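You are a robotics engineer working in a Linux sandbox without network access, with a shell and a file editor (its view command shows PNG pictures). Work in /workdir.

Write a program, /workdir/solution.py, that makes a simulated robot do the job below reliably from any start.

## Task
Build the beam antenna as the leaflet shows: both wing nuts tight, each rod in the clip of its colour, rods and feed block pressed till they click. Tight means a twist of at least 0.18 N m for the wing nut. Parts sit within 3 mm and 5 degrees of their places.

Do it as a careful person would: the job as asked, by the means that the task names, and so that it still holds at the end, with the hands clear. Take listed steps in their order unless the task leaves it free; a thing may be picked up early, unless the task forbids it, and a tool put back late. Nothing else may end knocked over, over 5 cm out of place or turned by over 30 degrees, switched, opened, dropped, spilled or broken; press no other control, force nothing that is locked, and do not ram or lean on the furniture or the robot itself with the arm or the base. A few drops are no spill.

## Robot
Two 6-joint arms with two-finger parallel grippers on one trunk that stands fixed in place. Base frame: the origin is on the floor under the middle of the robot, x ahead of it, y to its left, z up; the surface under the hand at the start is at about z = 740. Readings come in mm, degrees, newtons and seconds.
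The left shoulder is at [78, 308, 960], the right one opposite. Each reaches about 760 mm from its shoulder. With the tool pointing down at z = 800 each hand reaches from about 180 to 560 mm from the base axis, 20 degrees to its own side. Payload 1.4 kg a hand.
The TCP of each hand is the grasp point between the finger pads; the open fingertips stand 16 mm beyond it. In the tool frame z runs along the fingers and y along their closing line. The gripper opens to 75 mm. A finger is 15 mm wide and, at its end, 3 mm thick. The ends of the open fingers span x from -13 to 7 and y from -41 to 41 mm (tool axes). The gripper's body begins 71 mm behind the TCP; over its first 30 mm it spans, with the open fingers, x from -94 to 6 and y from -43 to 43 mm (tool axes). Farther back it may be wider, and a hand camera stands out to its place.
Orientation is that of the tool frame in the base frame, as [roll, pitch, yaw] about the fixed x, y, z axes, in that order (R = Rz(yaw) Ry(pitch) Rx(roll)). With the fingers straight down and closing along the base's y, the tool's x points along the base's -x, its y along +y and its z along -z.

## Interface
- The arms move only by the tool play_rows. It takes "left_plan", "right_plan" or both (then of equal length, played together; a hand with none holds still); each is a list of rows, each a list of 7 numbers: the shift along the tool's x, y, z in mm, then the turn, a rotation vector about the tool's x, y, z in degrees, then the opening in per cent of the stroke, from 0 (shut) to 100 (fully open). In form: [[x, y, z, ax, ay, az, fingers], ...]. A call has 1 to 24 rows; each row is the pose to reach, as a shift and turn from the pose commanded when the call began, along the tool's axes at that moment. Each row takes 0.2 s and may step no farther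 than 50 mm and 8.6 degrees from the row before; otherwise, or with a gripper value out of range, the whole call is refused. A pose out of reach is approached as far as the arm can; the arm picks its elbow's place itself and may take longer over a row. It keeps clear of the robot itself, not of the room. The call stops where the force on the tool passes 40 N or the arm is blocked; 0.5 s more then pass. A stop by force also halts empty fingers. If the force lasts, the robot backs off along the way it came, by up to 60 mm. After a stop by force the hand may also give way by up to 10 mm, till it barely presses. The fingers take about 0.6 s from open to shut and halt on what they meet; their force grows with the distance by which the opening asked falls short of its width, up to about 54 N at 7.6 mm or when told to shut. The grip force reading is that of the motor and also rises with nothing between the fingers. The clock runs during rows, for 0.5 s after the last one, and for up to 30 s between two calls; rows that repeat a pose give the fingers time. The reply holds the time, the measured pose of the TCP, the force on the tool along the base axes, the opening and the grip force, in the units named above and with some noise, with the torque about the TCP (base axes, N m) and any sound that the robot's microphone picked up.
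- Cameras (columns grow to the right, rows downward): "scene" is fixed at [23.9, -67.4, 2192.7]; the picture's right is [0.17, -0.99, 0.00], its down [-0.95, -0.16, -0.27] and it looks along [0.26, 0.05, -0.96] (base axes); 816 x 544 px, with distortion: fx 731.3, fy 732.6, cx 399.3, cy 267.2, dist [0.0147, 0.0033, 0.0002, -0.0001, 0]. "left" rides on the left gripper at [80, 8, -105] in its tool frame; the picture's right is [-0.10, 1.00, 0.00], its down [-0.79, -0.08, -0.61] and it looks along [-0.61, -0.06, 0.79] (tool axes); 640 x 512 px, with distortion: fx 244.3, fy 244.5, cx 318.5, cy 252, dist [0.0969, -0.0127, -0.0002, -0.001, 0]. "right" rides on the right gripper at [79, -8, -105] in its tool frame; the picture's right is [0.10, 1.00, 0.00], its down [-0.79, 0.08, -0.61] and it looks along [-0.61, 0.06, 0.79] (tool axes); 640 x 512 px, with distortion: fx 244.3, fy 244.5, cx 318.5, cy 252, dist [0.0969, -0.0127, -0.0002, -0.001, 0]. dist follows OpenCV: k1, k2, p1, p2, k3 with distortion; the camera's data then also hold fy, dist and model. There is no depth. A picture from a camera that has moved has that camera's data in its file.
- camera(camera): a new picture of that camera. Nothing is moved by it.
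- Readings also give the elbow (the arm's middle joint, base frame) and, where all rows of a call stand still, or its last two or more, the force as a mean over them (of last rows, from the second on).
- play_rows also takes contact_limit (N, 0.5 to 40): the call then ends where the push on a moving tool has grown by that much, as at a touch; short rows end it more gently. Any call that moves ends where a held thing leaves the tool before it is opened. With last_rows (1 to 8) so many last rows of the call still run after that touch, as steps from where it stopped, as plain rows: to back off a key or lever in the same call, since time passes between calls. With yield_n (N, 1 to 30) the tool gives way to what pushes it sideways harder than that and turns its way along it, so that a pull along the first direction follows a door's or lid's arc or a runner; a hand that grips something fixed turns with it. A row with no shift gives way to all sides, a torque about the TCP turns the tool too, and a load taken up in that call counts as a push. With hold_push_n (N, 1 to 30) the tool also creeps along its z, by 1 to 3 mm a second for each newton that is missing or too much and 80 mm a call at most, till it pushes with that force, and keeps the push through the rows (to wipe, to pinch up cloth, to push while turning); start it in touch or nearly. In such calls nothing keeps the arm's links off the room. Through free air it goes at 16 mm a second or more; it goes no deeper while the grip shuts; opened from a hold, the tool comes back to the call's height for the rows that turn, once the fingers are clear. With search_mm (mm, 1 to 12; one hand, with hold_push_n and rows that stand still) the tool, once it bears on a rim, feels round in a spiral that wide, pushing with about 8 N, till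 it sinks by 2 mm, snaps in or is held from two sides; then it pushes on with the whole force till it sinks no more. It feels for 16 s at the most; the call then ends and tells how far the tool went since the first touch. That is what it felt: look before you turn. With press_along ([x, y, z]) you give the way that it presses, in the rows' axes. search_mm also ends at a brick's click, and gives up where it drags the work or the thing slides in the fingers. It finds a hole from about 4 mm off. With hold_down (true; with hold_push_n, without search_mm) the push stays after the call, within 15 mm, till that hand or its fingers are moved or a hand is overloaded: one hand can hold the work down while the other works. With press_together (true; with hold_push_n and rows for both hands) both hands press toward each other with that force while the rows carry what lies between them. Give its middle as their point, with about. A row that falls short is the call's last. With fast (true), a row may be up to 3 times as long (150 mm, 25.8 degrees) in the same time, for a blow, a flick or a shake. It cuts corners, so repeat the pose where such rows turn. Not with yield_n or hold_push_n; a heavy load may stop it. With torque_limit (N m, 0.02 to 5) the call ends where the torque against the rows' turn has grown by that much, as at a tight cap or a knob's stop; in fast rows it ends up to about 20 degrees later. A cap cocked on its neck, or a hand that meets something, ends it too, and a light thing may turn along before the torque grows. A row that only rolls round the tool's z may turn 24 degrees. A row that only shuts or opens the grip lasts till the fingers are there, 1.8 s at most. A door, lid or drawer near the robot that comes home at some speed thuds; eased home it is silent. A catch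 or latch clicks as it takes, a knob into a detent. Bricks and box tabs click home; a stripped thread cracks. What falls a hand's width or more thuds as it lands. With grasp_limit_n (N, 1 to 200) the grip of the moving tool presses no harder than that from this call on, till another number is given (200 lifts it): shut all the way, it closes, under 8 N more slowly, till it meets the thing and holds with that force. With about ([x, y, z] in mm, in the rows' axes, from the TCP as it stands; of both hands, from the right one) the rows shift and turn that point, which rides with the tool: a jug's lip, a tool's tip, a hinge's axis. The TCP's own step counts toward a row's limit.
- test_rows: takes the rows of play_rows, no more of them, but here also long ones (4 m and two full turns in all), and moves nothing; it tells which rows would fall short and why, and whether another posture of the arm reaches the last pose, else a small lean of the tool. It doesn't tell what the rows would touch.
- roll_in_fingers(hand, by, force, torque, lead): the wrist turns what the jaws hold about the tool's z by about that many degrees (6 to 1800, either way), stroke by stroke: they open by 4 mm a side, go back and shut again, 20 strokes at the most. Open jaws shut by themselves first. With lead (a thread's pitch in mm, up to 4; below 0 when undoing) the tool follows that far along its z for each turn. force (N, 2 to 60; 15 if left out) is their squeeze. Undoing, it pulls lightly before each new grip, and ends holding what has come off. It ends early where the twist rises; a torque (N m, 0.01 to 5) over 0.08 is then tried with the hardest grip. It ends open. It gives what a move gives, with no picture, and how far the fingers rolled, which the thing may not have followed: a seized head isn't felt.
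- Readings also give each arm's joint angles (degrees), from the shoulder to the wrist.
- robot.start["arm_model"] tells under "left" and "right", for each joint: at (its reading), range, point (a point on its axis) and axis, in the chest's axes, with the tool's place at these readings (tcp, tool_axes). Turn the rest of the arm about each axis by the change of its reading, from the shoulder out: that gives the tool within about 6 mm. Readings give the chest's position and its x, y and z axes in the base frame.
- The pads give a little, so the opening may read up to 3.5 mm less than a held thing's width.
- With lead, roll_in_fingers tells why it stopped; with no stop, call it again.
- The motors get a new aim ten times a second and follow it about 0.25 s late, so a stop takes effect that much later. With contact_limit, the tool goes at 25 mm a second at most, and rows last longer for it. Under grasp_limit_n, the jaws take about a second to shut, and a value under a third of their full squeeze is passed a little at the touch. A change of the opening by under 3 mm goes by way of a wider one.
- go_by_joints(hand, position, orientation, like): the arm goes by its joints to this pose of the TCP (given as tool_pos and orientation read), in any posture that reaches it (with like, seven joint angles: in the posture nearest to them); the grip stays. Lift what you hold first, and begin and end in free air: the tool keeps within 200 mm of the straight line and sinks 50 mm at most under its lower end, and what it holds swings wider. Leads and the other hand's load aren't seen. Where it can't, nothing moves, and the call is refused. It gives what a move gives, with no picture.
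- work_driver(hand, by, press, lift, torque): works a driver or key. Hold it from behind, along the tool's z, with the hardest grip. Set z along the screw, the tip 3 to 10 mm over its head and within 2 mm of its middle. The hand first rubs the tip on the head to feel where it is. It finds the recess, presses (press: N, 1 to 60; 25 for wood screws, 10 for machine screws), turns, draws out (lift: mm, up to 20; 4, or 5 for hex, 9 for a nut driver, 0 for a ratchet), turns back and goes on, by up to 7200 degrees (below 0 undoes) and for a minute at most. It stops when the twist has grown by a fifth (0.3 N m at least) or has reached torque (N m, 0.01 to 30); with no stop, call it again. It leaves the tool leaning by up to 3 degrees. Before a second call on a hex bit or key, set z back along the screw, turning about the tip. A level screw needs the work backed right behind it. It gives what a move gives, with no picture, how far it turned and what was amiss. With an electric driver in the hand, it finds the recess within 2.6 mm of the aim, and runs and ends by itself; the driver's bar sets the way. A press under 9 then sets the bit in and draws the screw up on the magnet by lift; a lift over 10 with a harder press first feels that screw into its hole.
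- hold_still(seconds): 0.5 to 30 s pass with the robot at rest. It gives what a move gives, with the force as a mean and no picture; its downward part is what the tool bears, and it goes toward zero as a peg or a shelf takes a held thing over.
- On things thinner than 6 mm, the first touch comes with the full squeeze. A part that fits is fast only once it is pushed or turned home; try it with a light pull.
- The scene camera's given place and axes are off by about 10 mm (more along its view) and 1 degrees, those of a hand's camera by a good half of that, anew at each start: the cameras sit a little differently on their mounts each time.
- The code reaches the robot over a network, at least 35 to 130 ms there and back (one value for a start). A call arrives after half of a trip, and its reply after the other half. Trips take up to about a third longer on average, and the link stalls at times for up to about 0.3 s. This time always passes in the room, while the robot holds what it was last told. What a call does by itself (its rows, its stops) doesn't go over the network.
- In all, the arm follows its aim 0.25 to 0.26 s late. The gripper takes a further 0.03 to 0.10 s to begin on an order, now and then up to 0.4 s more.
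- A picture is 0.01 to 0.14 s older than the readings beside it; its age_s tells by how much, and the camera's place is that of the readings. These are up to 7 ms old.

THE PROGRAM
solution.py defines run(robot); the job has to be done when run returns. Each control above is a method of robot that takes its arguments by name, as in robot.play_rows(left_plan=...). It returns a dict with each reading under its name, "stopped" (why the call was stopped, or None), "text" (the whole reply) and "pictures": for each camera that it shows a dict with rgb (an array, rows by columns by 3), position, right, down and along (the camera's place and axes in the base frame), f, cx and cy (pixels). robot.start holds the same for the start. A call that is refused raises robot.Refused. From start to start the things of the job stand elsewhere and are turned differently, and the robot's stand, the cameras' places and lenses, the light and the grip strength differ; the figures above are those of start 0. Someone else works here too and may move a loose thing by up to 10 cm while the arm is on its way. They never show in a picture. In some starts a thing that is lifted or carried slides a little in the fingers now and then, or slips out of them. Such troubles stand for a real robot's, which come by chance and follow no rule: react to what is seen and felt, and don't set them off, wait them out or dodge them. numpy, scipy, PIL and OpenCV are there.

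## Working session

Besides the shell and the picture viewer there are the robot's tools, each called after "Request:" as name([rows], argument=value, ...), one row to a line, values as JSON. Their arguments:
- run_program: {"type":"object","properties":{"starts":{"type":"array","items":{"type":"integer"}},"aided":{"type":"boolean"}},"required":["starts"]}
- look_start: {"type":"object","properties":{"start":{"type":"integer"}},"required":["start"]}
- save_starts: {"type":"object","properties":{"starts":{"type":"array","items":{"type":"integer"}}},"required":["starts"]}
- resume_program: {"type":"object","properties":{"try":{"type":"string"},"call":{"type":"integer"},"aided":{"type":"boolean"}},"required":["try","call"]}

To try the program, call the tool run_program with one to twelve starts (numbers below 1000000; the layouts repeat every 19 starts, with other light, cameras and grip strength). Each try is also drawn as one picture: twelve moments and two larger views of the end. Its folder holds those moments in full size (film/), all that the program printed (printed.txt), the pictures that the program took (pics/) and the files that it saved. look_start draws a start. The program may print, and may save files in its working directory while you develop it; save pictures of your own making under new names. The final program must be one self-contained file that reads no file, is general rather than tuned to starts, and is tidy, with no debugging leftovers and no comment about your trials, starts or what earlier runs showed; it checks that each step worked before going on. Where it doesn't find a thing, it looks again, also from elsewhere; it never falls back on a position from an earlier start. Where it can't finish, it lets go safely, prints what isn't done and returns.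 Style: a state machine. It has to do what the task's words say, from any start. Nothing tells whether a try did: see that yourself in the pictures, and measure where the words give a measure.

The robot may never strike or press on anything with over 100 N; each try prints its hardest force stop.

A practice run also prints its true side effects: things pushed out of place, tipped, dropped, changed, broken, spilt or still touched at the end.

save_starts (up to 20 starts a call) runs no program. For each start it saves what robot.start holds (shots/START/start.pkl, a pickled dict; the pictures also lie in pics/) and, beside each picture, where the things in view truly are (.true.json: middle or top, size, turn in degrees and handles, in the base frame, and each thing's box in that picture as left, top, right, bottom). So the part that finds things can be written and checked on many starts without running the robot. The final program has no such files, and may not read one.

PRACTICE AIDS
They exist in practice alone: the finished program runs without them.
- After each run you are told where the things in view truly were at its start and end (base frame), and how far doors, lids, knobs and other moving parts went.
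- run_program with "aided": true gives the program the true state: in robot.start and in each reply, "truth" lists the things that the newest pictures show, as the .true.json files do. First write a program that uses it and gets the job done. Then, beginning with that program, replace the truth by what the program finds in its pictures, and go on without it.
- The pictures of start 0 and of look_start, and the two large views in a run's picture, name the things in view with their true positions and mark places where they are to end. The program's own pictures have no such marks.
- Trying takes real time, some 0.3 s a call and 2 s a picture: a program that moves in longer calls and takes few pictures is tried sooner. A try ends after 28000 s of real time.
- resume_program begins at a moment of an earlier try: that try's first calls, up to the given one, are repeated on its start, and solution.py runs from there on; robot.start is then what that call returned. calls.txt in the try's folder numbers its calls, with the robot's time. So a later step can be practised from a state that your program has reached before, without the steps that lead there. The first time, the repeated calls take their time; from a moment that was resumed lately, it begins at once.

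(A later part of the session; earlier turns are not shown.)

```bash
cd /workdir; sed -n 298,322p src/i_job.py; cat src/h_route.py
```

```text
        note("plan", self.name, self.plan.cost, self.plan.arm and self.plan.arm.side, self.plan.width, self.plan.opening, route.early, self.plan.arm and tilts(self.bench.loose[self.name] @ self.plan.before))
        return self.plan.cost < np.inf

    def pick(self):
        arm, plan, name, bench = self.plan.arm, self.plan, self.name, self.bench
        if not self.again(("pick", name), 20):
            return self.give_up(f"the {name} could not be brought to its place")
        self.use(arm)
        planned, back = bench.loose[name], shift(0, 0, -BACK_OFF)
        arm.approach(planned @ plan.before @ back, plan.opening)
        if not self.follow(name, arm.look()):
            self.shunned[name].append(plan)
            return self.lose(name, planned[:3, 3])
        self.origin, goal = bench.loose[name], bench.loose[name] @ plan.before
        off = difference(goal, planned @ plan.before)
        if norm(off[:3]) > 4 or norm(off[3:]) > 8:
            return State.CHOOSE
        arm.slide(goal @ shift(0, 0, -12), 0.3, rest=0)
        arm.settle(goal @ shift(0, 0, -12), 1.5, 1, height=3)
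        arm.slide(goal, 0.2, rest=0)
        off = arm.settle(goal, 1.0, 3, (0, 0, 12), 1.2)
        note("at grasp", off, arm.force)
        if norm(off[:3]) < 4:
            arm.grip(0, 4)
            if self.measure_grip(arm.look(learn=False)):


# ---------------------------------------------------------------------------- grips and routes

ORDER = ["bracket", "nut 1", "nut 2", "black", "white", "feed", "brown", "red", "orange", "yellow", "green", "blue"]
NUT_SEAT, SOCKET_FLOOR = 791.0, 24.6
GRIP_ANGLES = wrap(np.arange(0, 360, 10))
SPARE_OPENING, LEAN_COST = 12.0, 0.35


def seats(name):
    """The poses in the boom's frame in which a part is in its place; for a nut, set on its stud."""
    if kind_of(name) == "nut":
        return np.array([shift(0, STUDS[int(name[-1]) - 1], STUD_TOP) @ turn(yaw * Z) for yaw in range(0, 360, 15)])
    y, z = {"bracket": (np.mean(STUDS), 0), "feed": (CLIPS["white"], SOCKET_FLOOR)}.get(name) or (CLIPS[name], 0)
    return np.array([shift(0, y, BOOM_TOP + z) @ turn(yaw * Z) for yaw in (90, -90)])


@dataclasses.dataclass
class Grip:
    """A way to hold a part, which may be turned about the closing line."""
    closing: np.ndarray
    point: tuple
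    in_tool: tuple
    width: float
    floor: float
    angles: list
    risk: float = 0.0
    mounting_risk: float = 0.0
    lean: int = 0

    def pose(self, degrees, side=1):
        """The tool's pose in the part's frame, with the fingertips kept above the floor height."""
        along = turn(degrees * self.closing)[:3, :3] @ -Z
        T = frame(cross(side * self.closing, along), along, self.point) @ shift(-np.array(self.in_tool, float))
        lowest = carry(T, np.vstack(finger_rings(self.width, 1)[:2]))[:, 2].min()
        return T @ shift(0, 0, -max(0, self.floor - lowest) / -along[2]) if abs(degrees) <= 55 else T


ANY, UPRIGHT, UP_OR_DOWN = [(0, 180)], [(0, 50)], [(0, 50), (130, 180)]
GRIPS = {
    "rod": [Grip(X, (0, 0, 15.8), (0, 0, 10), 20, 9.5, UP_OR_DOWN),
            Grip(Y, (0, 0, 15.8), (11, 0, 11), 28, 4, ANY, 0.3, 0.9, 1),
            Grip(Y, (0, 0, 15.8), (1, 0, 20.3), 28, 0, ANY, 0.6, 0.9, 1),
            Grip(Y, (0, 0, 15.8), (-10, 0, 16), 28, 0, ANY, 0.6, 0.9, 1)],
    "feed": [Grip(X, (0, 0, 15), (0, 0, 11), 20, 8.5, ANY, 0, 0, 1),
             Grip(Y, (0, 0, 15), (0, 0, 12), 30, 8.5, ANY, 0.05, 0.05, 1)],
    "nut": [Grip(X, (0, 0, 15), (0, 0, 12), 31.6, 9, ANY, 0, 0, 2),
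            Grip(Y, (0, 0, 6), (0.5, 0, 13), 12, 2.2, UP_OR_DOWN, 0.3, 0.3)],
    "bracket": [Grip(X, (0, 0, 9), (0, 0, 12), 18.5, 5.2, UPRIGHT),
                Grip(Y, (0, 0, 6), (0, 0, 11), 35.8, 1.7, ANY, 0.2, 0.2, 2)]}

# Holds that only serve to fetch a part: the axes that the closing line may have, the point held, the width there,
# the range of that point's z in the tool frame, how far askew the fingers may close, and the risk.
FETCHES = {
    "rod": [(X, (0, 0, 15.8), 20, (9, 16), 18, 0), (Y, (0, 0, 15.8), 28, (12, 20), 12, 0.5),
            *((X + Z, (0, y, 15.8), 6, (9, 13), 18, abs(y) / 120) for y in (-52, -30, 30, 52))],
    "feed": [(X, (0, 0, 15), 20, (8, 16), 25, 0), (Y, (0, 0, 15), 30, (8, 16), 22, 0)],
    "nut": [(X, (0, 0, 15), 31.6, (10, 15), 22, 0), (Y, (0, 0, 6), 12, (11, 15), 42, 0),
            *((Y, (x, 0, 15), 2.6, (9, 14), 42, 0.4) for x in (-13, 13))],
    "bracket": [(X, (0, 0, 9), 18.5, (11, 14), 18, 0), (Y, (0, 0, 6), 35.8, (9, 14), 20, 0.1)]}


@dataclasses.dataclass
class Pick:
    """How to pick a part up: the tool's pose in the part's frame before the fingers close, and after."""
    cost: float
    arm: Arm = None
    before: np.ndarray = None
    after: np.ndarray = None
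    width: float = 0.0
    opening: float = 0.0


def tilts(tools):
    return np.degrees(np.arccos(np.clip(-tools[..., 2, 2], -1, 1)))


def posture_costs(arm, tools):
    """A cost for rows of tool poses that grows as they lean over and as the joints near their limits."""
    body = hand_balls(40)[hand_balls(40)[:, 3] > 10]
    usable = tilts(tools) < 58
    usable[usable] = (tools[usable][:, 2, :3] @ body[:, :3].T + tools[usable][:, 2, 3:] - body[:, 3]).min(1) > TABLE
    costs = np.full(len(tools), np.inf, np.float32)
    costs[usable] = arm.strain(tools[usable]) + (tilts(tools[usable]) / 70) ** 2
    return costs


def tightness(tools, opening, obstacles, rises):
    """A cost for tool poses, and the ways to and from them, that grows as the hand comes near other things."""
    balls = hand_balls(round(opening))
    tips, rest = balls[balls[:, 2] > 0], balls[balls[:, 2] <= 0]
    gaps = np.minimum(obstacles.clearance(tools, tips) + 2, obstacles.clearance(tools, rest))
    for moved in (tools @ shift(0, 0, -14), tools @ shift(0, 0, -BACK_OFF), *(shift(0, 0, z) @ tools for z in rises)):
        if (free := gaps > 0).any():
            gaps[free] = np.minimum(gaps[free], obstacles.clearance(moved[free], balls))
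    return np.where(gaps > 0, 0.15 * np.maximum(0, 6 - gaps) + 1.2 * np.maximum(0, 2 - gaps), np.inf)


def span(shape, grasps):
    """For rows of tool poses in a part's frame: the opening at which the fingers just pass the part."""
    points = (thinned(shape.cloud, 2.5) - grasps[:, None, :3, 3]) @ grasps[:, :3, :3]
    back = np.interp(points[..., 2], *np.array(FINGER)[::-1, [0, 2]].T)
    between = (points[..., 2] < 17.5) & (points[..., 0] < 7.5) & (points[..., 0] > back - 1.5)
    return 2 * (abs(points[..., 1]) * between).max(1)


class Grasps:
    """All grasps of one kind of part, and what each costs at each place where the part may be put down."""

    def __init__(self, kind, arms):
        self.kind, self.arms = kind, arms
        rows = list(itertools.product(GRIPS[kind], (1, -1), GRIP_ANGLES))
        self.grips, self.angles = [grip for grip, _, _ in rows], np.array([a for _, _, a in rows])
        self.poses = np.array([grip.pose(a, side) for grip, side, a in rows])
        self.widths = np.array([grip.width for grip in self.grips])
        self.mounting_risks = np.array([grip.mounting_risk for grip in self.grips])
        longest = Obstacles([SHAPES["black" if kind == "rod" else kind].cloud])
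        self.risks = np.array([
            grip.risk if any(low <= abs(a) <= high for low, high in grip.angles)
            and longest.clearance(T, hand_balls(round(grip.width + 6)), False)[0] > -0.5 else np.inf
            for (grip, _, a), T in zip(rows, self.poses)], np.float32)
        self.places = self.table = None

    def reach(self, poses):
        """For each arm, pose of the part and grasp: the cost of the posture and of the grip."""
        usable = np.isfinite(self.risks)
        costs = np.full((len(self.arms), len(poses), len(self.poses)), np.inf, np.float32)
        tools = (poses[:, None] @ self.poses[usable]).reshape(-1, 4, 4)
        for cost, arm in zip(costs, self.arms):
            cost[:, usable] = posture_costs(arm, tools).reshape(len(poses), -1)
        return costs + self.risks

    def staging(self):
        """Places on the bare mat where the part may be put down, and the costs of all grasps there."""
        if self.table is None:
            rests = [laid(self.kind, rest @ shift(-CORES[self.kind])) for rest in RESTS[self.kind][:2]]
            draws = np.random.default_rng(0).uniform((-178, -310, 0), (125, 310, 360), (7000, 3))
            places = np.array([shift(x, y, 0) @ turn(yaw * Z) @ rests[k % 3 == 0 and self.kind != "bracket"]
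                               for k, (x, y, yaw) in enumerate(draws)])
            fixture = Obstacles([FIXTURE.cloud])
            self.places = places[fixture.clearance(places, coarse_balls(model(self.kind)), False) > 4][:2200]
            self.table = np.concatenate([self.reach(some) for some in np.array_split(self.places, 22)], axis=1)
        return self.places, self.table

    def crowding(self, pose, wanted, obstacles, rises):
        """A cost for each wanted grasp of the part at this pose that grows as the hand comes near other things."""
        costs = np.full(len(self.poses), np.inf, np.float32)
        for width in np.unique(self.widths[wanted]):
            some = wanted & (self.widths == width)
            costs[some] = tightness(pose @ self.poses[some], width + SPARE_OPENING, obstacles, rises)
        return costs

    def gripping(self, pose, obstacles):
        """For each arm and grasp, the cost of picking the part up where it lies."""
        costs = self.reach(pose[None])[:, 0]
        return costs + self.crowding(pose, np.isfinite(costs).any(0), obstacles, (RISE,))

    def leaned(self, costs):
        """The costs of putting the part down, given that it may be let go leaning a little."""
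        families = costs.reshape(*costs.shape[:-1], -1, len(GRIP_ANGLES))
        limits = np.array([grip.lean for grip in self.grips[::len(GRIP_ANGLES)]])[:, None]
        least = families
        for step in (-2, -1, 1, 2):
            extra = np.where(abs(step) <= limits, LEAN_COST * abs(step), np.inf).astype(np.float32)
            least = np.minimum(least, np.roll(families, step, -1) + extra)
        return least.reshape(costs.shape)

    def like(self, grasp):
        """Which of the grasps hold the part nearly as this one does."""
        point = shift(carry(grasp, (0, 0, 12)))
        off = differences(np.linalg.inv(self.poses) @ point, (inverse(grasp) @ point)[None])
        return (np.linalg.norm(off[:, :3], axis=1) < 7) & (np.linalg.norm(off[:, 3:], axis=1) < 11)

    def fetch(self, pose, obstacles, seed=0):
        """The best of many holds that may be askew, for a part that no proper grasp can get at."""
        random, best, count = np.random.default_rng(seed), Pick(np.inf), 2500
        for arm, (axes, point, width, depths, limit, risk) in itertools.product(self.arms, FETCHES[self.kind]):
            angles = np.c_[random.normal(heading(pose[:3, 3] - arm.base), 35, count), random.uniform(-57, 10, count),
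                           random.uniform(-160, 160, count)]
            before = np.tile(np.eye(4), (count, 1, 1))
            before[:, :3, :3] = pose[:3, :3].T @ Rotation.from_euler("ZYZ", angles, True).as_matrix() @ DOWN[:3, :3]
            depth = random.uniform(*depths, count)
            before[:, :3, 3] = point - before[:, :3, 2] * depth[:, None]
            line = before[:, :3, 1]
            skew = np.degrees(np.arccos((line * unit(line * axes)).sum(1).clip(-1, 1)))
            costs = np.where(skew < limit, risk + (skew / limit) ** 2 + 0.6 * (depth - depths[0]) / np.ptp(depths), np.inf)
            costs[skew < limit] += posture_costs(arm, pose @ before[skew < limit])
            some = [k for k in np.argsort(costs)[:220] if costs[k] < best.cost]
            if not some:
                continue
            before, line, costs, skew = before[some], line[some], costs[some], skew[some]
            after = np.array([turn(a * unit(cross(y, unit(y * axes))), np.array(point)) @ T
                              for a, y, T in zip(skew, line, before)])
            costs[span(model(self.kind), after) > width + 1.5] = np.inf
            openings = 4 * np.ceil((np.maximum(span(model(self.kind), before), width) + 7) / 4)
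            for opening in np.unique(openings[np.isfinite(costs)]):
                alike = (openings == opening) & np.isfinite(costs)
                costs[alike] += tightness(pose @ before[alike], opening, obstacles, (RISE,))
            if costs[k := costs.argmin()] < best.cost:
                best = Pick(costs[k], arm, before[k], after[k], width, openings[k])
        return best


def coarse_balls(shape):
    points = thinned(shape.cloud, 14)
    return np.c_[points, np.full(len(points), 5.0)]


def covered(name, pose, obstacles):
    """Whether something is in the way of lifting this part straight up."""
    gaps = obstacles.clearance([shift(0, 0, z) @ pose for z in (0, 9, 18, RISE)], part_balls(name, np.eye(4)), False)
    return gaps[1:].min() < min(gaps[0] - 1.5, 1)


def upcoming(bench, names):
    """The shapes and poses that these parts will have on the boom."""
    return [(shape_of(name), bench.boom @ seats(name)[0]) for name in names]


class Route:
    """The cheapest way to get one part to its place, if need be by putting it down and gripping it anew.

    If other parts are to be mounted before it, the route begins by putting it down where it stays within reach.
    """

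    HOP = 1.0

    def __init__(self, grasps, bench, name, coming=(), away_from=None):
        self.grasps, self.bench, self.name, self.early, self.away_from = grasps, bench, name, bool(coming), away_from
        self.now = bench.obstacles(name)
        self.later = bench.obstacles(name, upcoming(bench, coming)) if coming else self.now
        self.seats = bench.boom @ seats(name)
        costs = self.turnable(grasps.reach(self.seats))
        for k, seat in enumerate(self.seats):
            wanted = np.isfinite(costs[:, k]).any(0) & (abs(grasps.angles) <= 50)
            costs[:, k] += grasps.crowding(seat, wanted, self.later, (14, RISE))
        self.finish = (costs.min(1) + grasps.mounting_risks).astype(np.float32)
        self.places = None

    def turnable(self, costs):
        """The costs at each seat, along the second axis, allowing for the first turn that a nut is given."""
        return np.maximum.reduce([np.roll(costs, k, 1) for k in range(5 if kind_of(self.name) == "nut" else 1)])

    def stage(self):
        """Finds the free places for putting the part down."""
        if self.places is None:
            places, table = self.grasps.staging()
            balls = coarse_balls(shape_of(self.name))
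            gaps = np.min([self.later.clearance(shift(0, 0, z) @ places, balls, False) for z in (0, 16, 32)], axis=0)
            costs = 0.015 * (Obstacles.FAR - gaps)
            neighbours = [(pose, 90, 0.5) for name, pose in self.bench.loose.items() if name != self.name]
            for pose, radius, cost in neighbours + [(self.away_from, 220, 3)] * (self.away_from is not None):
                costs += cost * np.maximum(0, 1 - np.linalg.norm(places[:, :2, 3] - pose[:2, 3], axis=1) / radius)
            free = (gaps > 4) & np.isfinite(table).any((0, 2))
            self.places, self.checked = places[free], np.zeros(free.sum(), bool)
            self.table, self.rents = table[:, free], costs[free].astype(np.float32)
            self.putting = self.grasps.leaned(self.table)
            self.appraise()

    def appraise(self):
        """Works out what remains to be done from each place, and from each arm and grasp by way of a put-down."""
        holding = self.finish
        for _ in range(3):
            self.lying = (self.table + holding[:, None]).min((0, 2), initial=np.inf) + self.rents + self.HOP
            self.onward = (self.putting + self.lying[:, None]).min(1, initial=np.inf)
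            holding = np.minimum(self.finish, self.onward)

    def holds_good(self, place):
        """Whether the crowding at all places on the way on from this one was known; if not, it now is at one more."""
        for _ in range(3):
            if not self.checked[place]:
                wanted = np.isfinite(self.table[:, place]).any(0)
                self.table[:, place] += self.grasps.crowding(self.places[place], wanted, self.later, (RISE,))
                self.putting[:, place], self.checked[place] = self.grasps.leaned(self.table[:, place]), True
                self.appraise()
                return False
            costs = self.table[:, place] + np.minimum(self.finish, self.onward)
            arm, grasp = np.unravel_index(costs.argmin(), costs.shape)
            if self.finish[arm, grasp] <= self.onward[arm, grasp]:
                break
            place = (self.putting[arm, :, grasp] + self.lying).argmin()
        return True

    def pick(self, shunned=()):
        """The start of the best route from where the part lies. Shunned picks have failed before."""
        pose, grasps = self.bench.loose[self.name], self.grasps
        if covered(self.name, pose, self.now):
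            return Pick(np.inf)
        start = grasps.gripping(pose, self.now)
        for failed in shunned:
            start[grasps.arms.index(failed.arm)] += 0.7 * grasps.like(failed.before)
        costs = start + (np.inf if self.early or self.away_from is not None else self.finish)
        if np.isfinite(start).any() and costs.min() > start.min() + self.HOP + 0.3:
            self.stage()
            for _ in range(150 if len(self.places) else 0):
                round_about = start + self.onward
                arm, grasp = np.unravel_index(round_about.argmin(), start.shape)
                if round_about.min() >= costs.min():
                    break
                if self.holds_good((self.putting[arm, :, grasp] + self.lying).argmin()):
                    costs = np.minimum(costs, round_about)
                    break
        arm, k = np.unravel_index(costs.argmin(), costs.shape)
        best = Pick(float(costs.min()), grasps.arms[arm], grasps.poses[k], grasps.poses[k], grasps.widths[k],
                    grasps.widths[k] + SPARE_OPENING)
        if start[arm, k] > 1.6 or best.cost > 6:
            fetch = grasps.fetch(pose, self.now, len(shunned))
            fetch.cost += self.HOP + 1.2
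            best = min(best, fetch, key=lambda pick: pick.cost)
        return best

    def destination(self, arm, held, impatience):
        """Where to take the part that this arm holds, and whether that is its seat. None if there is nowhere."""
        grasp, opening = inverse(held), max(arm.opening + 1, 4) + SPARE_OPENING - 2
        like, best = self.grasps.like(grasp), (np.inf, None, False)
        if like.any() and not self.early and self.away_from is None:
            costs = self.turnable(posture_costs(arm, self.seats @ grasp)[None])[0]
            costs[costs < 9] += tightness(self.seats[costs < 9] @ grasp, opening, self.now, (14, RISE))
            risk = (self.grasps.risks + self.grasps.mounting_risks)[like].min()
            best = costs.min() + risk - impatience, self.seats[costs.argmin()], True
        if best[0] > self.HOP + 0.3:
            self.stage()
            limit = max([0, *(grip.lean for grip in itertools.compress(self.grasps.grips, like))])
            ways = [(step, turn(half * Z) @ turn(10 * step * grasp[:3, 1], CORES[self.grasps.kind]))
                    for step in range(-limit, limit + 1) for half in (0, 180)]
            costs = np.array([posture_costs(arm, self.places @ way @ grasp) + LEAN_COST * abs(step) for step, way in ways])
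            for _ in range(300 if len(self.places) else 0):
                way, place = np.unravel_index((costs + self.lying).argmin(), costs.shape)
                if (cost := costs[way, place] + self.lying[place]) >= best[0]:
                    break
                pose = laid(self.grasps.kind, self.places[place] @ ways[way][1])
                cost += tightness((pose @ grasp)[None], opening, self.now, (RISE,))[0]
                if cost >= best[0] or self.holds_good(place):
                    costs[way, place], best = np.inf, min(best, (cost, pose, False), key=lambda option: option[0])
        note("destination", best[0], best[2], None if best[1] is None else best[1][:3, 3])
        return best[1:] if np.isfinite(best[0]) else None
```

```bash
cd /workdir; cat src/e_chain.py src/f_board.py; cat dev/e20.py
```

```text
# ---------------------------------------------------------------------------- arm geometry


def wrap(degrees):
    return (degrees + 180) % 360 - 180


class Chain:
    """The joints of one arm as its readings describe them, in the robot's base frame."""

    # Points of the hand, and how far the robot keeps each from its cross beam and from the shoulder.
    OUTLINE = np.array([(0, -38, 12, 1), (0, 38, 12, 1), (84, 0, -119, 1), (-40, -13, -69, 1), (-40, 13, -69, 1),
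                        (-45, 0, -167, 1)])
    BERTHS = np.array([36, 36, 52, 96, 96, 73])

    def __init__(self, model, chest):
        used = [i for i, (low, high) in enumerate(model["range"]) if high > low]
        self.used, self.at, self.limits = used, np.array(model["at"])[used], np.array(model["range"])[used]
        self.points, self.axes = np.array(model["point"])[used] + chest, unit(np.array(model["axis"])[used])
        self.home = frame(model["tool_axes"][0], model["tool_axes"][2], np.array(model["tcp"]) + chest)
        self.wrist = self.points[5] + self.axes[5] * ((self.points[4] - self.points[5]) @ self.axes[5])

    def forward(self, joints):
        """For rows of joint angles: the tool's poses, and each joint's axis and a point on it."""
        turns = np.radians(np.atleast_2d(joints) - self.at)
        T = np.tile(np.eye(4), (len(turns), 1, 1))
        axes, points = [], []
        for axis, point, t in zip(self.axes, self.points, turns.T):
            axes.append(T[:, :3, :3] @ axis)
            points.append(T[:, :3, :3] @ point + T[:, :3, 3])
            K = cross(np.eye(3), axis)
            step = np.tile(np.eye(4), (len(turns), 1, 1))
            step[:, :3, :3] += np.sin(t)[:, None, None] * K + (1 - np.cos(t))[:, None, None] * (K @ K)
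            step[:, :3, 3] = point - step[:, :3, :3] @ point
            T = T @ step
        return T @ self.home, np.stack(axes, 1), np.stack(points, 1)

    def solve(self, poses):
        """The elbow-up joint angles for rows of poses. Out of reach, the elbow's angle falls below its range."""
        def flat(v, radial):
            return (v * radial).sum(-1) + 1j * v[..., 2]

        normal, base = self.axes[1], self.points[0]
        ahead = cross(normal, Z)
        shoulder, elbow, hinge, wrist = (flat(p - base, ahead) for p in (*self.points[1:4], self.wrist))
        upper, fore, link, along = elbow - shoulder, hinge - elbow, wrist - hinge, self.home[:3, 2]
        goal = poses[:, :3, :3] @ carry(inverse(self.home), self.wrist) + poses[:, :3, 3] - base
        radial = unit(goal * [1, 1, 0])
        pitch = np.exp(1j * np.angle(flat(poses[:, :3, 2], radial) / flat(along, ahead)))
        span = flat(goal, radial) - link * pitch - shoulder
        cosine = (abs(span) ** 2 - abs(upper) ** 2 - abs(fore) ** 2) / (2 * abs(upper * fore))
        bend = np.angle(fore / upper) + np.arccos(cosine.clip(-1, 1))
        lift = -np.angle(span / (upper + fore * np.exp(-1j * bend)))
        swing = np.angle((radial[:, 0] + 1j * radial[:, 1]) / (ahead[0] + 1j * ahead[1])) * self.axes[0, 2]
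        lean = np.arcsin((poses[:, :3, 2] * cross(Z, radial)).sum(1).clip(-1, 1)) - np.arcsin(along @ normal)
        pin = flat(self.axes[4], ahead) * pitch
        pin = np.einsum("nij,ni->nj", poses[:, :3, :3], pin.real[:, None] * radial + pin.imag[:, None] * Z)
        roll = np.radians(heading(self.axes[4] @ self.home[:3, :3])) - np.arctan2(pin[:, 1], pin[:, 0])
        joints = wrap(self.at + np.degrees(np.column_stack([
            swing, lift, bend, -np.angle(pitch) - lift - bend, lean * np.sign(cross(self.axes[4], along) @ normal),
            roll * np.sign(self.axes[5] @ along)])))
        joints[:, 2] -= 200 * np.maximum(cosine - 1, 0)
        return joints

    def room(self, joints):
        """How many degrees each posture has left to a limit, to a stretched elbow or to the robot's own body."""
        low, high = self.limits.T
        room = np.minimum(joints - np.maximum(low, [-180, -180, 30, -180, 15, -180]),
                          np.minimum(high, [180, 180, 180, 180, 165, 180]) - joints).min(-1)
        tools = self.forward(joints[room > -6])[0]
        x, y, z = tools[:, :3].transpose(1, 0, 2) @ self.OUTLINE.T - self.points[0][:, None, None]
        gaps = np.minimum(np.hypot(np.maximum(x - 80, 0), np.maximum(z + 77, 0)), np.hypot(x, y) - 37) - self.BERTHS
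        room[room > -6] = np.minimum(room[room > -6], gaps.min(1) / 2 - 2)
        return room

    def weights(self, joints):
        """Roughly the torque that gravity puts on each joint, in N m."""
        tool, axes, points = self.forward(joints)
        hand = tool[:, :3, :3] @ [-44, 0, -120] + tool[:, :3, 3]
        torque = np.zeros((len(tool), 6))
        for weight, place, count in ((7.8, points[:, 2], 2), (8.8, points[:, 3], 3), (8.8, hand, 6)):
            torque[:, :count] += (axes * cross(place[:, None] - points, -weight * Z)).sum(2)[:, :count] / 1000
        return torque


def differences(A, B):
    turns = Rotation.from_matrix(A[:, :3, :3] @ B[:, :3, :3].transpose(0, 2, 1)).as_rotvec()
    return np.c_[A[:, :3, 3] - B[:, :3, 3], np.degrees(turns)]


class Calibration:
    """Where a hand and its camera truly are on the bench, learnt from the pictures.

    The unknowns, six each: the arm's stand; each joint's offset, sag, backlash and scale; the camera's mount.
    """

    DOUBT = np.r_[25, 25, 12, 1.2, 1.2, 2.5, [2] * 6, 0.1, 0.3, 0.3, 0.7, 0.7, 0.7, [0.06] * 6, [1] * 6,
                  5, 4, 6, 0.6, 0.6, 0.6]
    USUAL = np.r_[[0] * 18, -0.17, -0.03, -0.03, -0.03, -0.06, -0.03, [0] * 12]
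    GRAIN = np.diag([0.15, 0.15, 0.15, 0.04, 0.04, 0.04]) ** 2

    def __init__(self, chain, stand, mount):
        self.chain, self.given_stand, self.given_mount = chain, stand @ shift(chain.points[0]), mount
        self.values, self.covariance = self.USUAL.copy(), np.diag(self.DOUBT ** 2)
        self.sights, self.glances = [], []

    @property
    def stand(self):
        return nudge(self.given_stand, self.values[:6]) @ shift(-self.chain.points[0])

    @property
    def mount(self):
        return nudge(self.given_mount, self.values[30:])

    @property
    def usual_errors(self):
        return self.errors(np.array([0, 60, 80, 40, 90, 0.0]), 0)[0]

    def terms(self, joints, slack):
        joints = np.atleast_2d(joints)
        return np.stack([np.ones_like(joints), self.chain.weights(joints), np.clip(slack / 0.2, -1, 1) + 0 * joints,
                         (joints - [0, 40, 90, 40, 90, 0]) / 100], 1)

    def errors(self, joints, slack):
        return (self.terms(joints, slack) * self.values[6:30].reshape(4, 6)).sum(1)

    def tools(self, joints, slack=0.0):
        return self.stand @ self.chain.forward(joints + self.errors(joints, slack))[0]

    def joints(self, poses, slack=0.0):
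        """The readings at which the tool truly has these poses."""
        true = self.chain.solve(inverse(self.stand) @ poses)
        return true - self.errors(true - self.errors(true, slack), slack)

    def cameras(self, joints, slack):
        """The camera's poses, and how they change with the unknowns."""
        stand, terms = self.stand, self.terms(joints, slack)
        tool, axes, points = self.chain.forward(joints + (terms * self.values[6:30].reshape(4, 6)).sum(1))
        tool, axes, points = stand @ tool, axes @ stand[:3, :3].T, carry(stand, points)
        camera = tool @ self.mount
        eye = camera[:, None, :3, 3]
        J = np.zeros((len(camera), 36, 6))
        J[:, :6] = np.eye(6)
        J[:, 3:6, :3] = np.radians(cross(np.eye(3), eye - points[:, :1]))
        turns = np.concatenate([np.radians(cross(axes, eye - points)), axes], 2)
        J[:, 6:30] = (terms[..., None] * turns[:, None]).reshape(-1, 24, 6)
        J[:, 30:33, :3] = J[:, 33:, 3:] = tool[:, :3, :3].transpose(0, 2, 1)
        return camera, J.transpose(0, 2, 1)

    def expect(self, joints, slack):
        camera, J = self.cameras(joints, slack)
        return camera[0], J[0] @ self.covariance @ J[0].T + 6 * self.GRAIN

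    def trust(self, information):
        return information @ np.linalg.inv(2 * np.eye(6) + self.GRAIN @ information)

    def add_sight(self, joints, slack, camera, information):
        """A picture of the board put the camera at this pose on the bench."""
        self.sights.append((joints, slack, camera, self.trust(information)))
        self.update()

    def add_glance(self, mount, information):
        """A picture of the fingers put the camera at this pose in the tool frame."""
        self.glances.append((mount, self.trust(information) / (1 + len(self.glances) / 4)))
        self.update()

    def update(self):
        for _ in range(3):
            H = np.diag(1 / self.DOUBT ** 2)
            pull = H @ (self.USUAL - self.values)
            rows = [(difference(mount, self.mount), np.eye(36)[30:], W) for mount, W in self.glances]
            if self.sights:
                joints, slack, seen, trust = (np.array(part) for part in zip(*self.sights))
                camera, J = self.cameras(joints, slack)
                rows += zip(differences(seen, camera), J, trust)
            for off, J, W in rows:
                misfit = off @ np.linalg.solve(np.eye(6) + W @ J @ self.covariance @ J.T, W) @ off
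                W = W / (1 + misfit / 25)
                H, pull = H + J.T @ W @ J, pull + J.T @ W @ off
            covariance = np.linalg.inv(H)
            self.values = self.values + covariance @ pull
        self.covariance = covariance


# ---------------------------------------------------------------------------- finding the board


def hide_hand(view, tool, opening, margin):
    """Marks the pixels that the camera's own hand covers."""
    mask = np.zeros(view.blind.shape, np.uint8)
    for corners in hand_shape(round(opening)).corners:
        outline = cv2.convexHull(view.pixels(carry(tool, corners)).astype(np.int32))
        cv2.fillConvexPoly(mask, outline, 1)
    view.blind = cv2.dilate(mask, np.ones((2 * margin + 1,) * 2, np.uint8)) > 0


class MatPixels:
    """A picture's pixels that show the pale blue mat, and those of the table round it."""

    def __init__(self, view, middle):
        tones = cv2.GaussianBlur(view.rgb, (0, 0), 1.5).astype(np.float32) + 4
        red, green, blue = np.log(tones).transpose(2, 0, 1)
        colours = np.dstack([blue - red, 2 * green - red - blue, tones.mean(2)])
        grid = np.stack(np.meshgrid(np.arange(-200, 200, 8.0), np.arange(-500, 500, 8.0), [MAT]), -1).reshape(-1, 3)
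        pixels = view.pixels(grid + middle)
        seen = view.sample(colours, np.vstack([pixels[view.shows(pixels)], view.lens[:2, 2]]))
        seen = seen[seen[:, 2] >= 0.55 * np.percentile(seen[:, 2], 80)]
        usual = np.median(seen[seen[:, 0] >= np.percentile(seen[:, 0], 65, method="lower")], axis=0)
        off = colours - usual
        clear = (colours[..., 2] > 0.4 * usual[2]) & ~view.blind
        mat = clear & (off[..., 0] > -0.08) & (off[..., 0] < 0.15) & (abs(off[..., 1]) < 0.1)
        mat = cv2.morphologyEx(mat.astype(np.uint8), cv2.MORPH_OPEN, np.ones((5, 5), np.uint8))
        table = (clear & (off[..., 0] < -0.3)).astype(np.uint8)
        near = np.ones((31, 31), np.uint8)
        groups = [mat, mat & cv2.dilate(table, near), table & cv2.dilate(mat, near)]
        groups = [np.argwhere(group)[:, ::-1] for group in groups]
        groups = [group[np.linspace(0, len(group) - 1, min(len(group), 400)).astype(int)] for group in groups]
        self.inside = np.repeat([1, 1, -1], [len(group) for group in groups])
        self.rays = view.rays(np.vstack(groups)) @ view.pose[:3, :3] if len(self.inside) else np.zeros((0, 3))

    def misfit(self, cameras, tolerance):
        """For rows of camera poses on the bench: how many pixels would fall on the wrong side of the mat's edge."""
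        rays = self.rays @ cameras[:, :3, :3].transpose(0, 2, 1)
        eye = cameras[:, None, :3, 3]
        spots = eye[..., :2] + rays[..., :2] * (MAT - eye[..., 2:]) / np.minimum(rays[..., 2:], -1e-3)
        wrong = np.maximum(np.maximum(MAT_LOW - spots, spots - MAT_HIGH).max(2) * self.inside, 0)
        return (wrong / (wrong + tolerance)).sum(1)


def find_stand(views):
    """Roughly the robot's base frame on the bench, from pictures whose poses are in the base frame."""
    pixels = [MatPixels(view, np.array([480, 0, 0])) for view in views]
    best = np.array([500.0, 0, 0])
    for steps, counts in (((40, 40, 1), (5, 10, 0)), ((12, 12, 3), (3, 3, 3))):
        trials = best + np.array(list(itertools.product(*(range(-n, n + 1) for n in counts)))) * steps
        stands = np.array([turn(-yaw * Z) @ shift(-x, -y, 0) for x, y, yaw in trials])
        cost = sum(p.misfit(stands @ view.pose, 40) for p, view in zip(pixels, views)) + trials[:, 2] ** 2
        best = trials[cost.argmin()]
    return stands[cost.argmin()]


def find_board(view, doubt):
    """Locates a camera whose pose is only roughly known: first by the mat, then by the fixture's edges."""
    pixels, given, random = MatPixels(view, np.zeros(3)), view.pose, np.random.default_rng(0)
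    mean, scatter = np.zeros(6), doubt
    for tolerance in np.geomspace(40, 4, 12):
        steps = random.multivariate_normal(mean, scatter, 200)
        cameras = np.tile(given, (len(steps), 1, 1))
        cameras[:, :3, :3] = Rotation.from_rotvec(steps[:, 3:], degrees=True).as_matrix() @ given[:3, :3]
        cameras[:, :3, 3] += steps[:, :3]
        cost = pixels.misfit(cameras, tolerance) + (steps @ np.linalg.inv(doubt) * steps).sum(1)
        best = steps[cost.argsort()[:25]]
        mean, scatter = best.mean(0), 0.3 * scatter + np.cov(best.T)
    view.pose = nudge(given, mean)
    starts = np.vstack([np.zeros(6), random.multivariate_normal(np.zeros(6), scatter + doubt / 100, 4)])
    eye = view.pose[:3, 3]
    results = [fit(FIXTURE, nudge(shift(eye), start) @ shift(-eye), [view], doubt, (12, 8, 5, 3, 2), (), np.eye(4),
                   600, eye) for start in starts]
    board = max(results, key=lambda result: result[1])[0]
    view.pose = given
    return inverse(board) @ nudge(given, mean)


# ---------------------------------------------------------------------------- the bench


def shape_of(name):
    return SHAPES[name.split()[0]]


def part_balls(name, pose):
    cloud = shape_of(name).cloud
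    cloud = cloud[np.unique(np.floor(cloud / 4).astype(int), axis=0, return_index=True)[1]]
    return np.c_[carry(pose, cloud), np.full(len(cloud), 1.0)]


def ground(points, margin=2):
    """The height of the mat or the table under these points."""
    inside = ((points[..., :2] > MAT_LOW - margin) & (points[..., :2] < MAT_HIGH + margin)).all(-1)
    return np.where(inside, MAT, TABLE)


def headroom(points):
    """How far these points are from the ground, and from the zones behind and beside the board that are kept free."""
    x, y, z = points[..., 0], abs(points[..., 1]), points[..., 2]
    behind = np.maximum.reduce([0.58 * (z - TABLE) - 0.81 * (x - 178), y - 250, z - 1010])
    beside = np.maximum.reduce([495 - y, 0.7 * (z - 822 - (y - 495)), z - 875])
    return np.minimum.reduce([z - ground(points), behind, beside])


class Obstacles:
    """Surface points that the hand and its load must keep clear of."""

    FAR = 16.0

    def __init__(self, clouds):
        points = np.vstack(clouds)
        self.tree, self.top = cKDTree(points, balanced_tree=False), points[:, 2].max()

    def clearance(self, poses, balls, floor=True):
        """For rows of poses: the least gap that these balls leave, up to FAR."""
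        poses = np.reshape(poses, (-1, 4, 4))
        points = balls[:, :3] @ poses[:, :3, :3].transpose(0, 2, 1) + poses[:, None, :3, 3]
        radius = np.broadcast_to(balls[:, 3], points.shape[:2])
        gaps = np.minimum(headroom(points) - radius if floor else np.full(radius.shape, self.FAR), self.FAR)
        for low, high in ((-9, 6), (6, 15), (15, 50)):
            near = (radius > low) & (radius <= high) & (points[..., 2] - radius < self.top + self.FAR)
            distance = self.tree.query(points[near], eps=0.05, distance_upper_bound=high + self.FAR)[0]
            gaps[near] = np.minimum(gaps[near], distance - radius[near])
        return gaps.min(1)


class Bench:
    """What is known of the bench: where the boom lies, what is on it, and where the loose parts are."""

    BOOM_DOUBT = np.diag([0.6, 1.5, 0.1, 0.02, 0.2, 0.1]) ** 2

    def __init__(self):
        self.boom, self.assembly = np.eye(4), BOOM
        self.mounted, self.loose = {}, {}

    def mount(self, name, seat):
        """Notes a part as sitting on the boom, at a pose in the boom's frame; None takes it off."""
        self.loose.pop(name, None)
        self.mounted = {key: pose for key, pose in {**self.mounted, name: seat}.items() if pose is not None}
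        self.assembly = joined([(BOOM, np.eye(4)), *((shape_of(key), pose) for key, pose in self.mounted.items())])

    def parts(self, without=None):
        return [(shape_of(name), pose) for name, pose in self.loose.items() if name != without]

    def things(self, without=None):
        return [(BOARD, np.eye(4)), (self.assembly, self.boom), *self.parts(without)]

    def obstacles(self, without=None, more=()):
        return Obstacles([carry(pose, shape.cloud) for shape, pose in [*self.things(without), *more]])

    def locate(self, view, doubt, reaches, others, start=None):
        """Finds a picture's camera by the board and the boom, which may have slid in its cradle.

        Gives the camera's pose, the share of edges found, the information on the camera, and the boom's pose.
        """
        eye = view.pose[:3, 3]
        moved = np.eye(4) if start is None else view.pose @ inverse(start)
        lever = lever_matrix(eye - BOOM.middle)
        play = lever @ self.BOOM_DOUBT @ lever.T
        covariance = np.block([[doubt, doubt], [doubt, doubt + play]])
        rest = shift(carry(self.boom, BOOM.middle) * [1, 1, 0]) @ turn(heading(self.boom[:3, 0]) * Z)
        (board, boom), found, information = fit_together(
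            [BOARD, self.assembly], [moved, moved @ rest], [np.eye(4), rest], [view], covariance, eye, reaches,
            [*others, *self.parts()], 450)
        on_boom = information[6:, 6:]
        information = information[:6, :6] + np.linalg.solve(np.eye(6) + on_boom @ play, on_boom)
        found = np.concatenate(found)
        return inverse(board) @ view.pose, found.sum() / (len(found) + 10), information, inverse(board) @ boom
"""tapping experiment: rods only"""
from drive import *
import drive
class T(Builder):
    go=False; aside_=np.zeros(2); reps=0; taps=0
    @property
    def todo(s): return [n for n in (ORDER[3:] if s.go else ORDER) if n not in s.bench.mounted]
    def choose(s):
        s.go=True; s.aside_=np.zeros(2); s.reps=0; s.taps=0
        if not s.todo or s.robot.t>750: return State.FINISH
        return Builder.choose(s)
    def insert(s):
        arm,name=s.arm,s.name; rim=RIMS[kind_of(name)]; R=s.robot
        if s.reps>=4 or s.taps>25 or arm.clicked and s.reps:
            held=arm.load[1]; tool=s.bench.boom@s.goal@inverse(held)
            arm.slide(shift(0,0,.5)@tool,.07)
            for f in (5,9,0): arm.press(tool,f,held[:3,3])
            arm.let_go(arm.opening+SPARE_OPENING); s.bench.mount(name,s.goal); arm.back_off(); s.offset(name,s.goal,arm.look()); return State.CHOOSE
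        arm.clicked=False
        if s.taps==0 and s.reps==0: s.watch_load(arm.look())
        part=lambda z: shift(*s.aside_,z)@s.bench.boom@s.goal
        tool=lambda z: part(z)@inverse(arm.load[1])
        arm.slide(tool(rim+8),.2,rest=2)
        if s.watch_load(arm.look())>4:
            arm.rise(RISE-rim); return State.CARRY
        off=lambda: difference(arm.pose@arm.load[1],s.bench.boom@s.goal)
        top=off(); mid=np.zeros(6); split=s.reps%2==1
        if split:
            arm.slide(tool(rim+2),.07,via=[tool(rim+4.5)]); mid=off()
            q=arm.solve(shift(0,0,rim-5.5-mid[2])@arm.pose)[0]-arm.solve(arm.pose)[0]
            arm.play([arm.aim+q*k for k in (.2,.45,.7,.9,1,1)])
        else: arm.slide(tool(rim-5.5),.07,via=[tool(rim+3)])
        end=off(); f=arm.force; v=arm.look(learn=False); cam=off(); ok=cam[2]<rim-2.2
        out=unit((arm.pose[:3,3]-arm.base)[:2])
        R.taplog.append(dict(name=name,rep=s.reps,tap=s.taps,aside=s.aside_.copy(),top=top,mid=mid,end=end,cam=cam,ok=ok,split=split,out=out,rim=rim,tilt=float(tilts(arm.pose)),joints=arm.joints,slack=arm.slack,force=f,side=arm.side,clicked=arm.clicked))
        pickle.dump(R.taplog,open('taps.pkl','wb')); note('tap',name,s.reps,s.taps,s.aside_,top[:3],mid[:3],end[:3],cam[:3],ok)
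        if not ok:
            s.taps+=1; s.aside_=np.clip(s.aside_-.6*cam[:2],-4,4); return State.INSERT
        s.reps+=1; s.taps=0
        if s.reps<4 and not arm.clicked:
            arm.rise(12,.15); s.aside_=np.zeros(2)
            arm.slide(shift(*np.random.uniform(-2,2,2),0)@tool(rim+18),.3)
        return State.INSERT
def run(robot):
    drive.Builder=T; Rec.taplog=[]
    driver()(robot)
```

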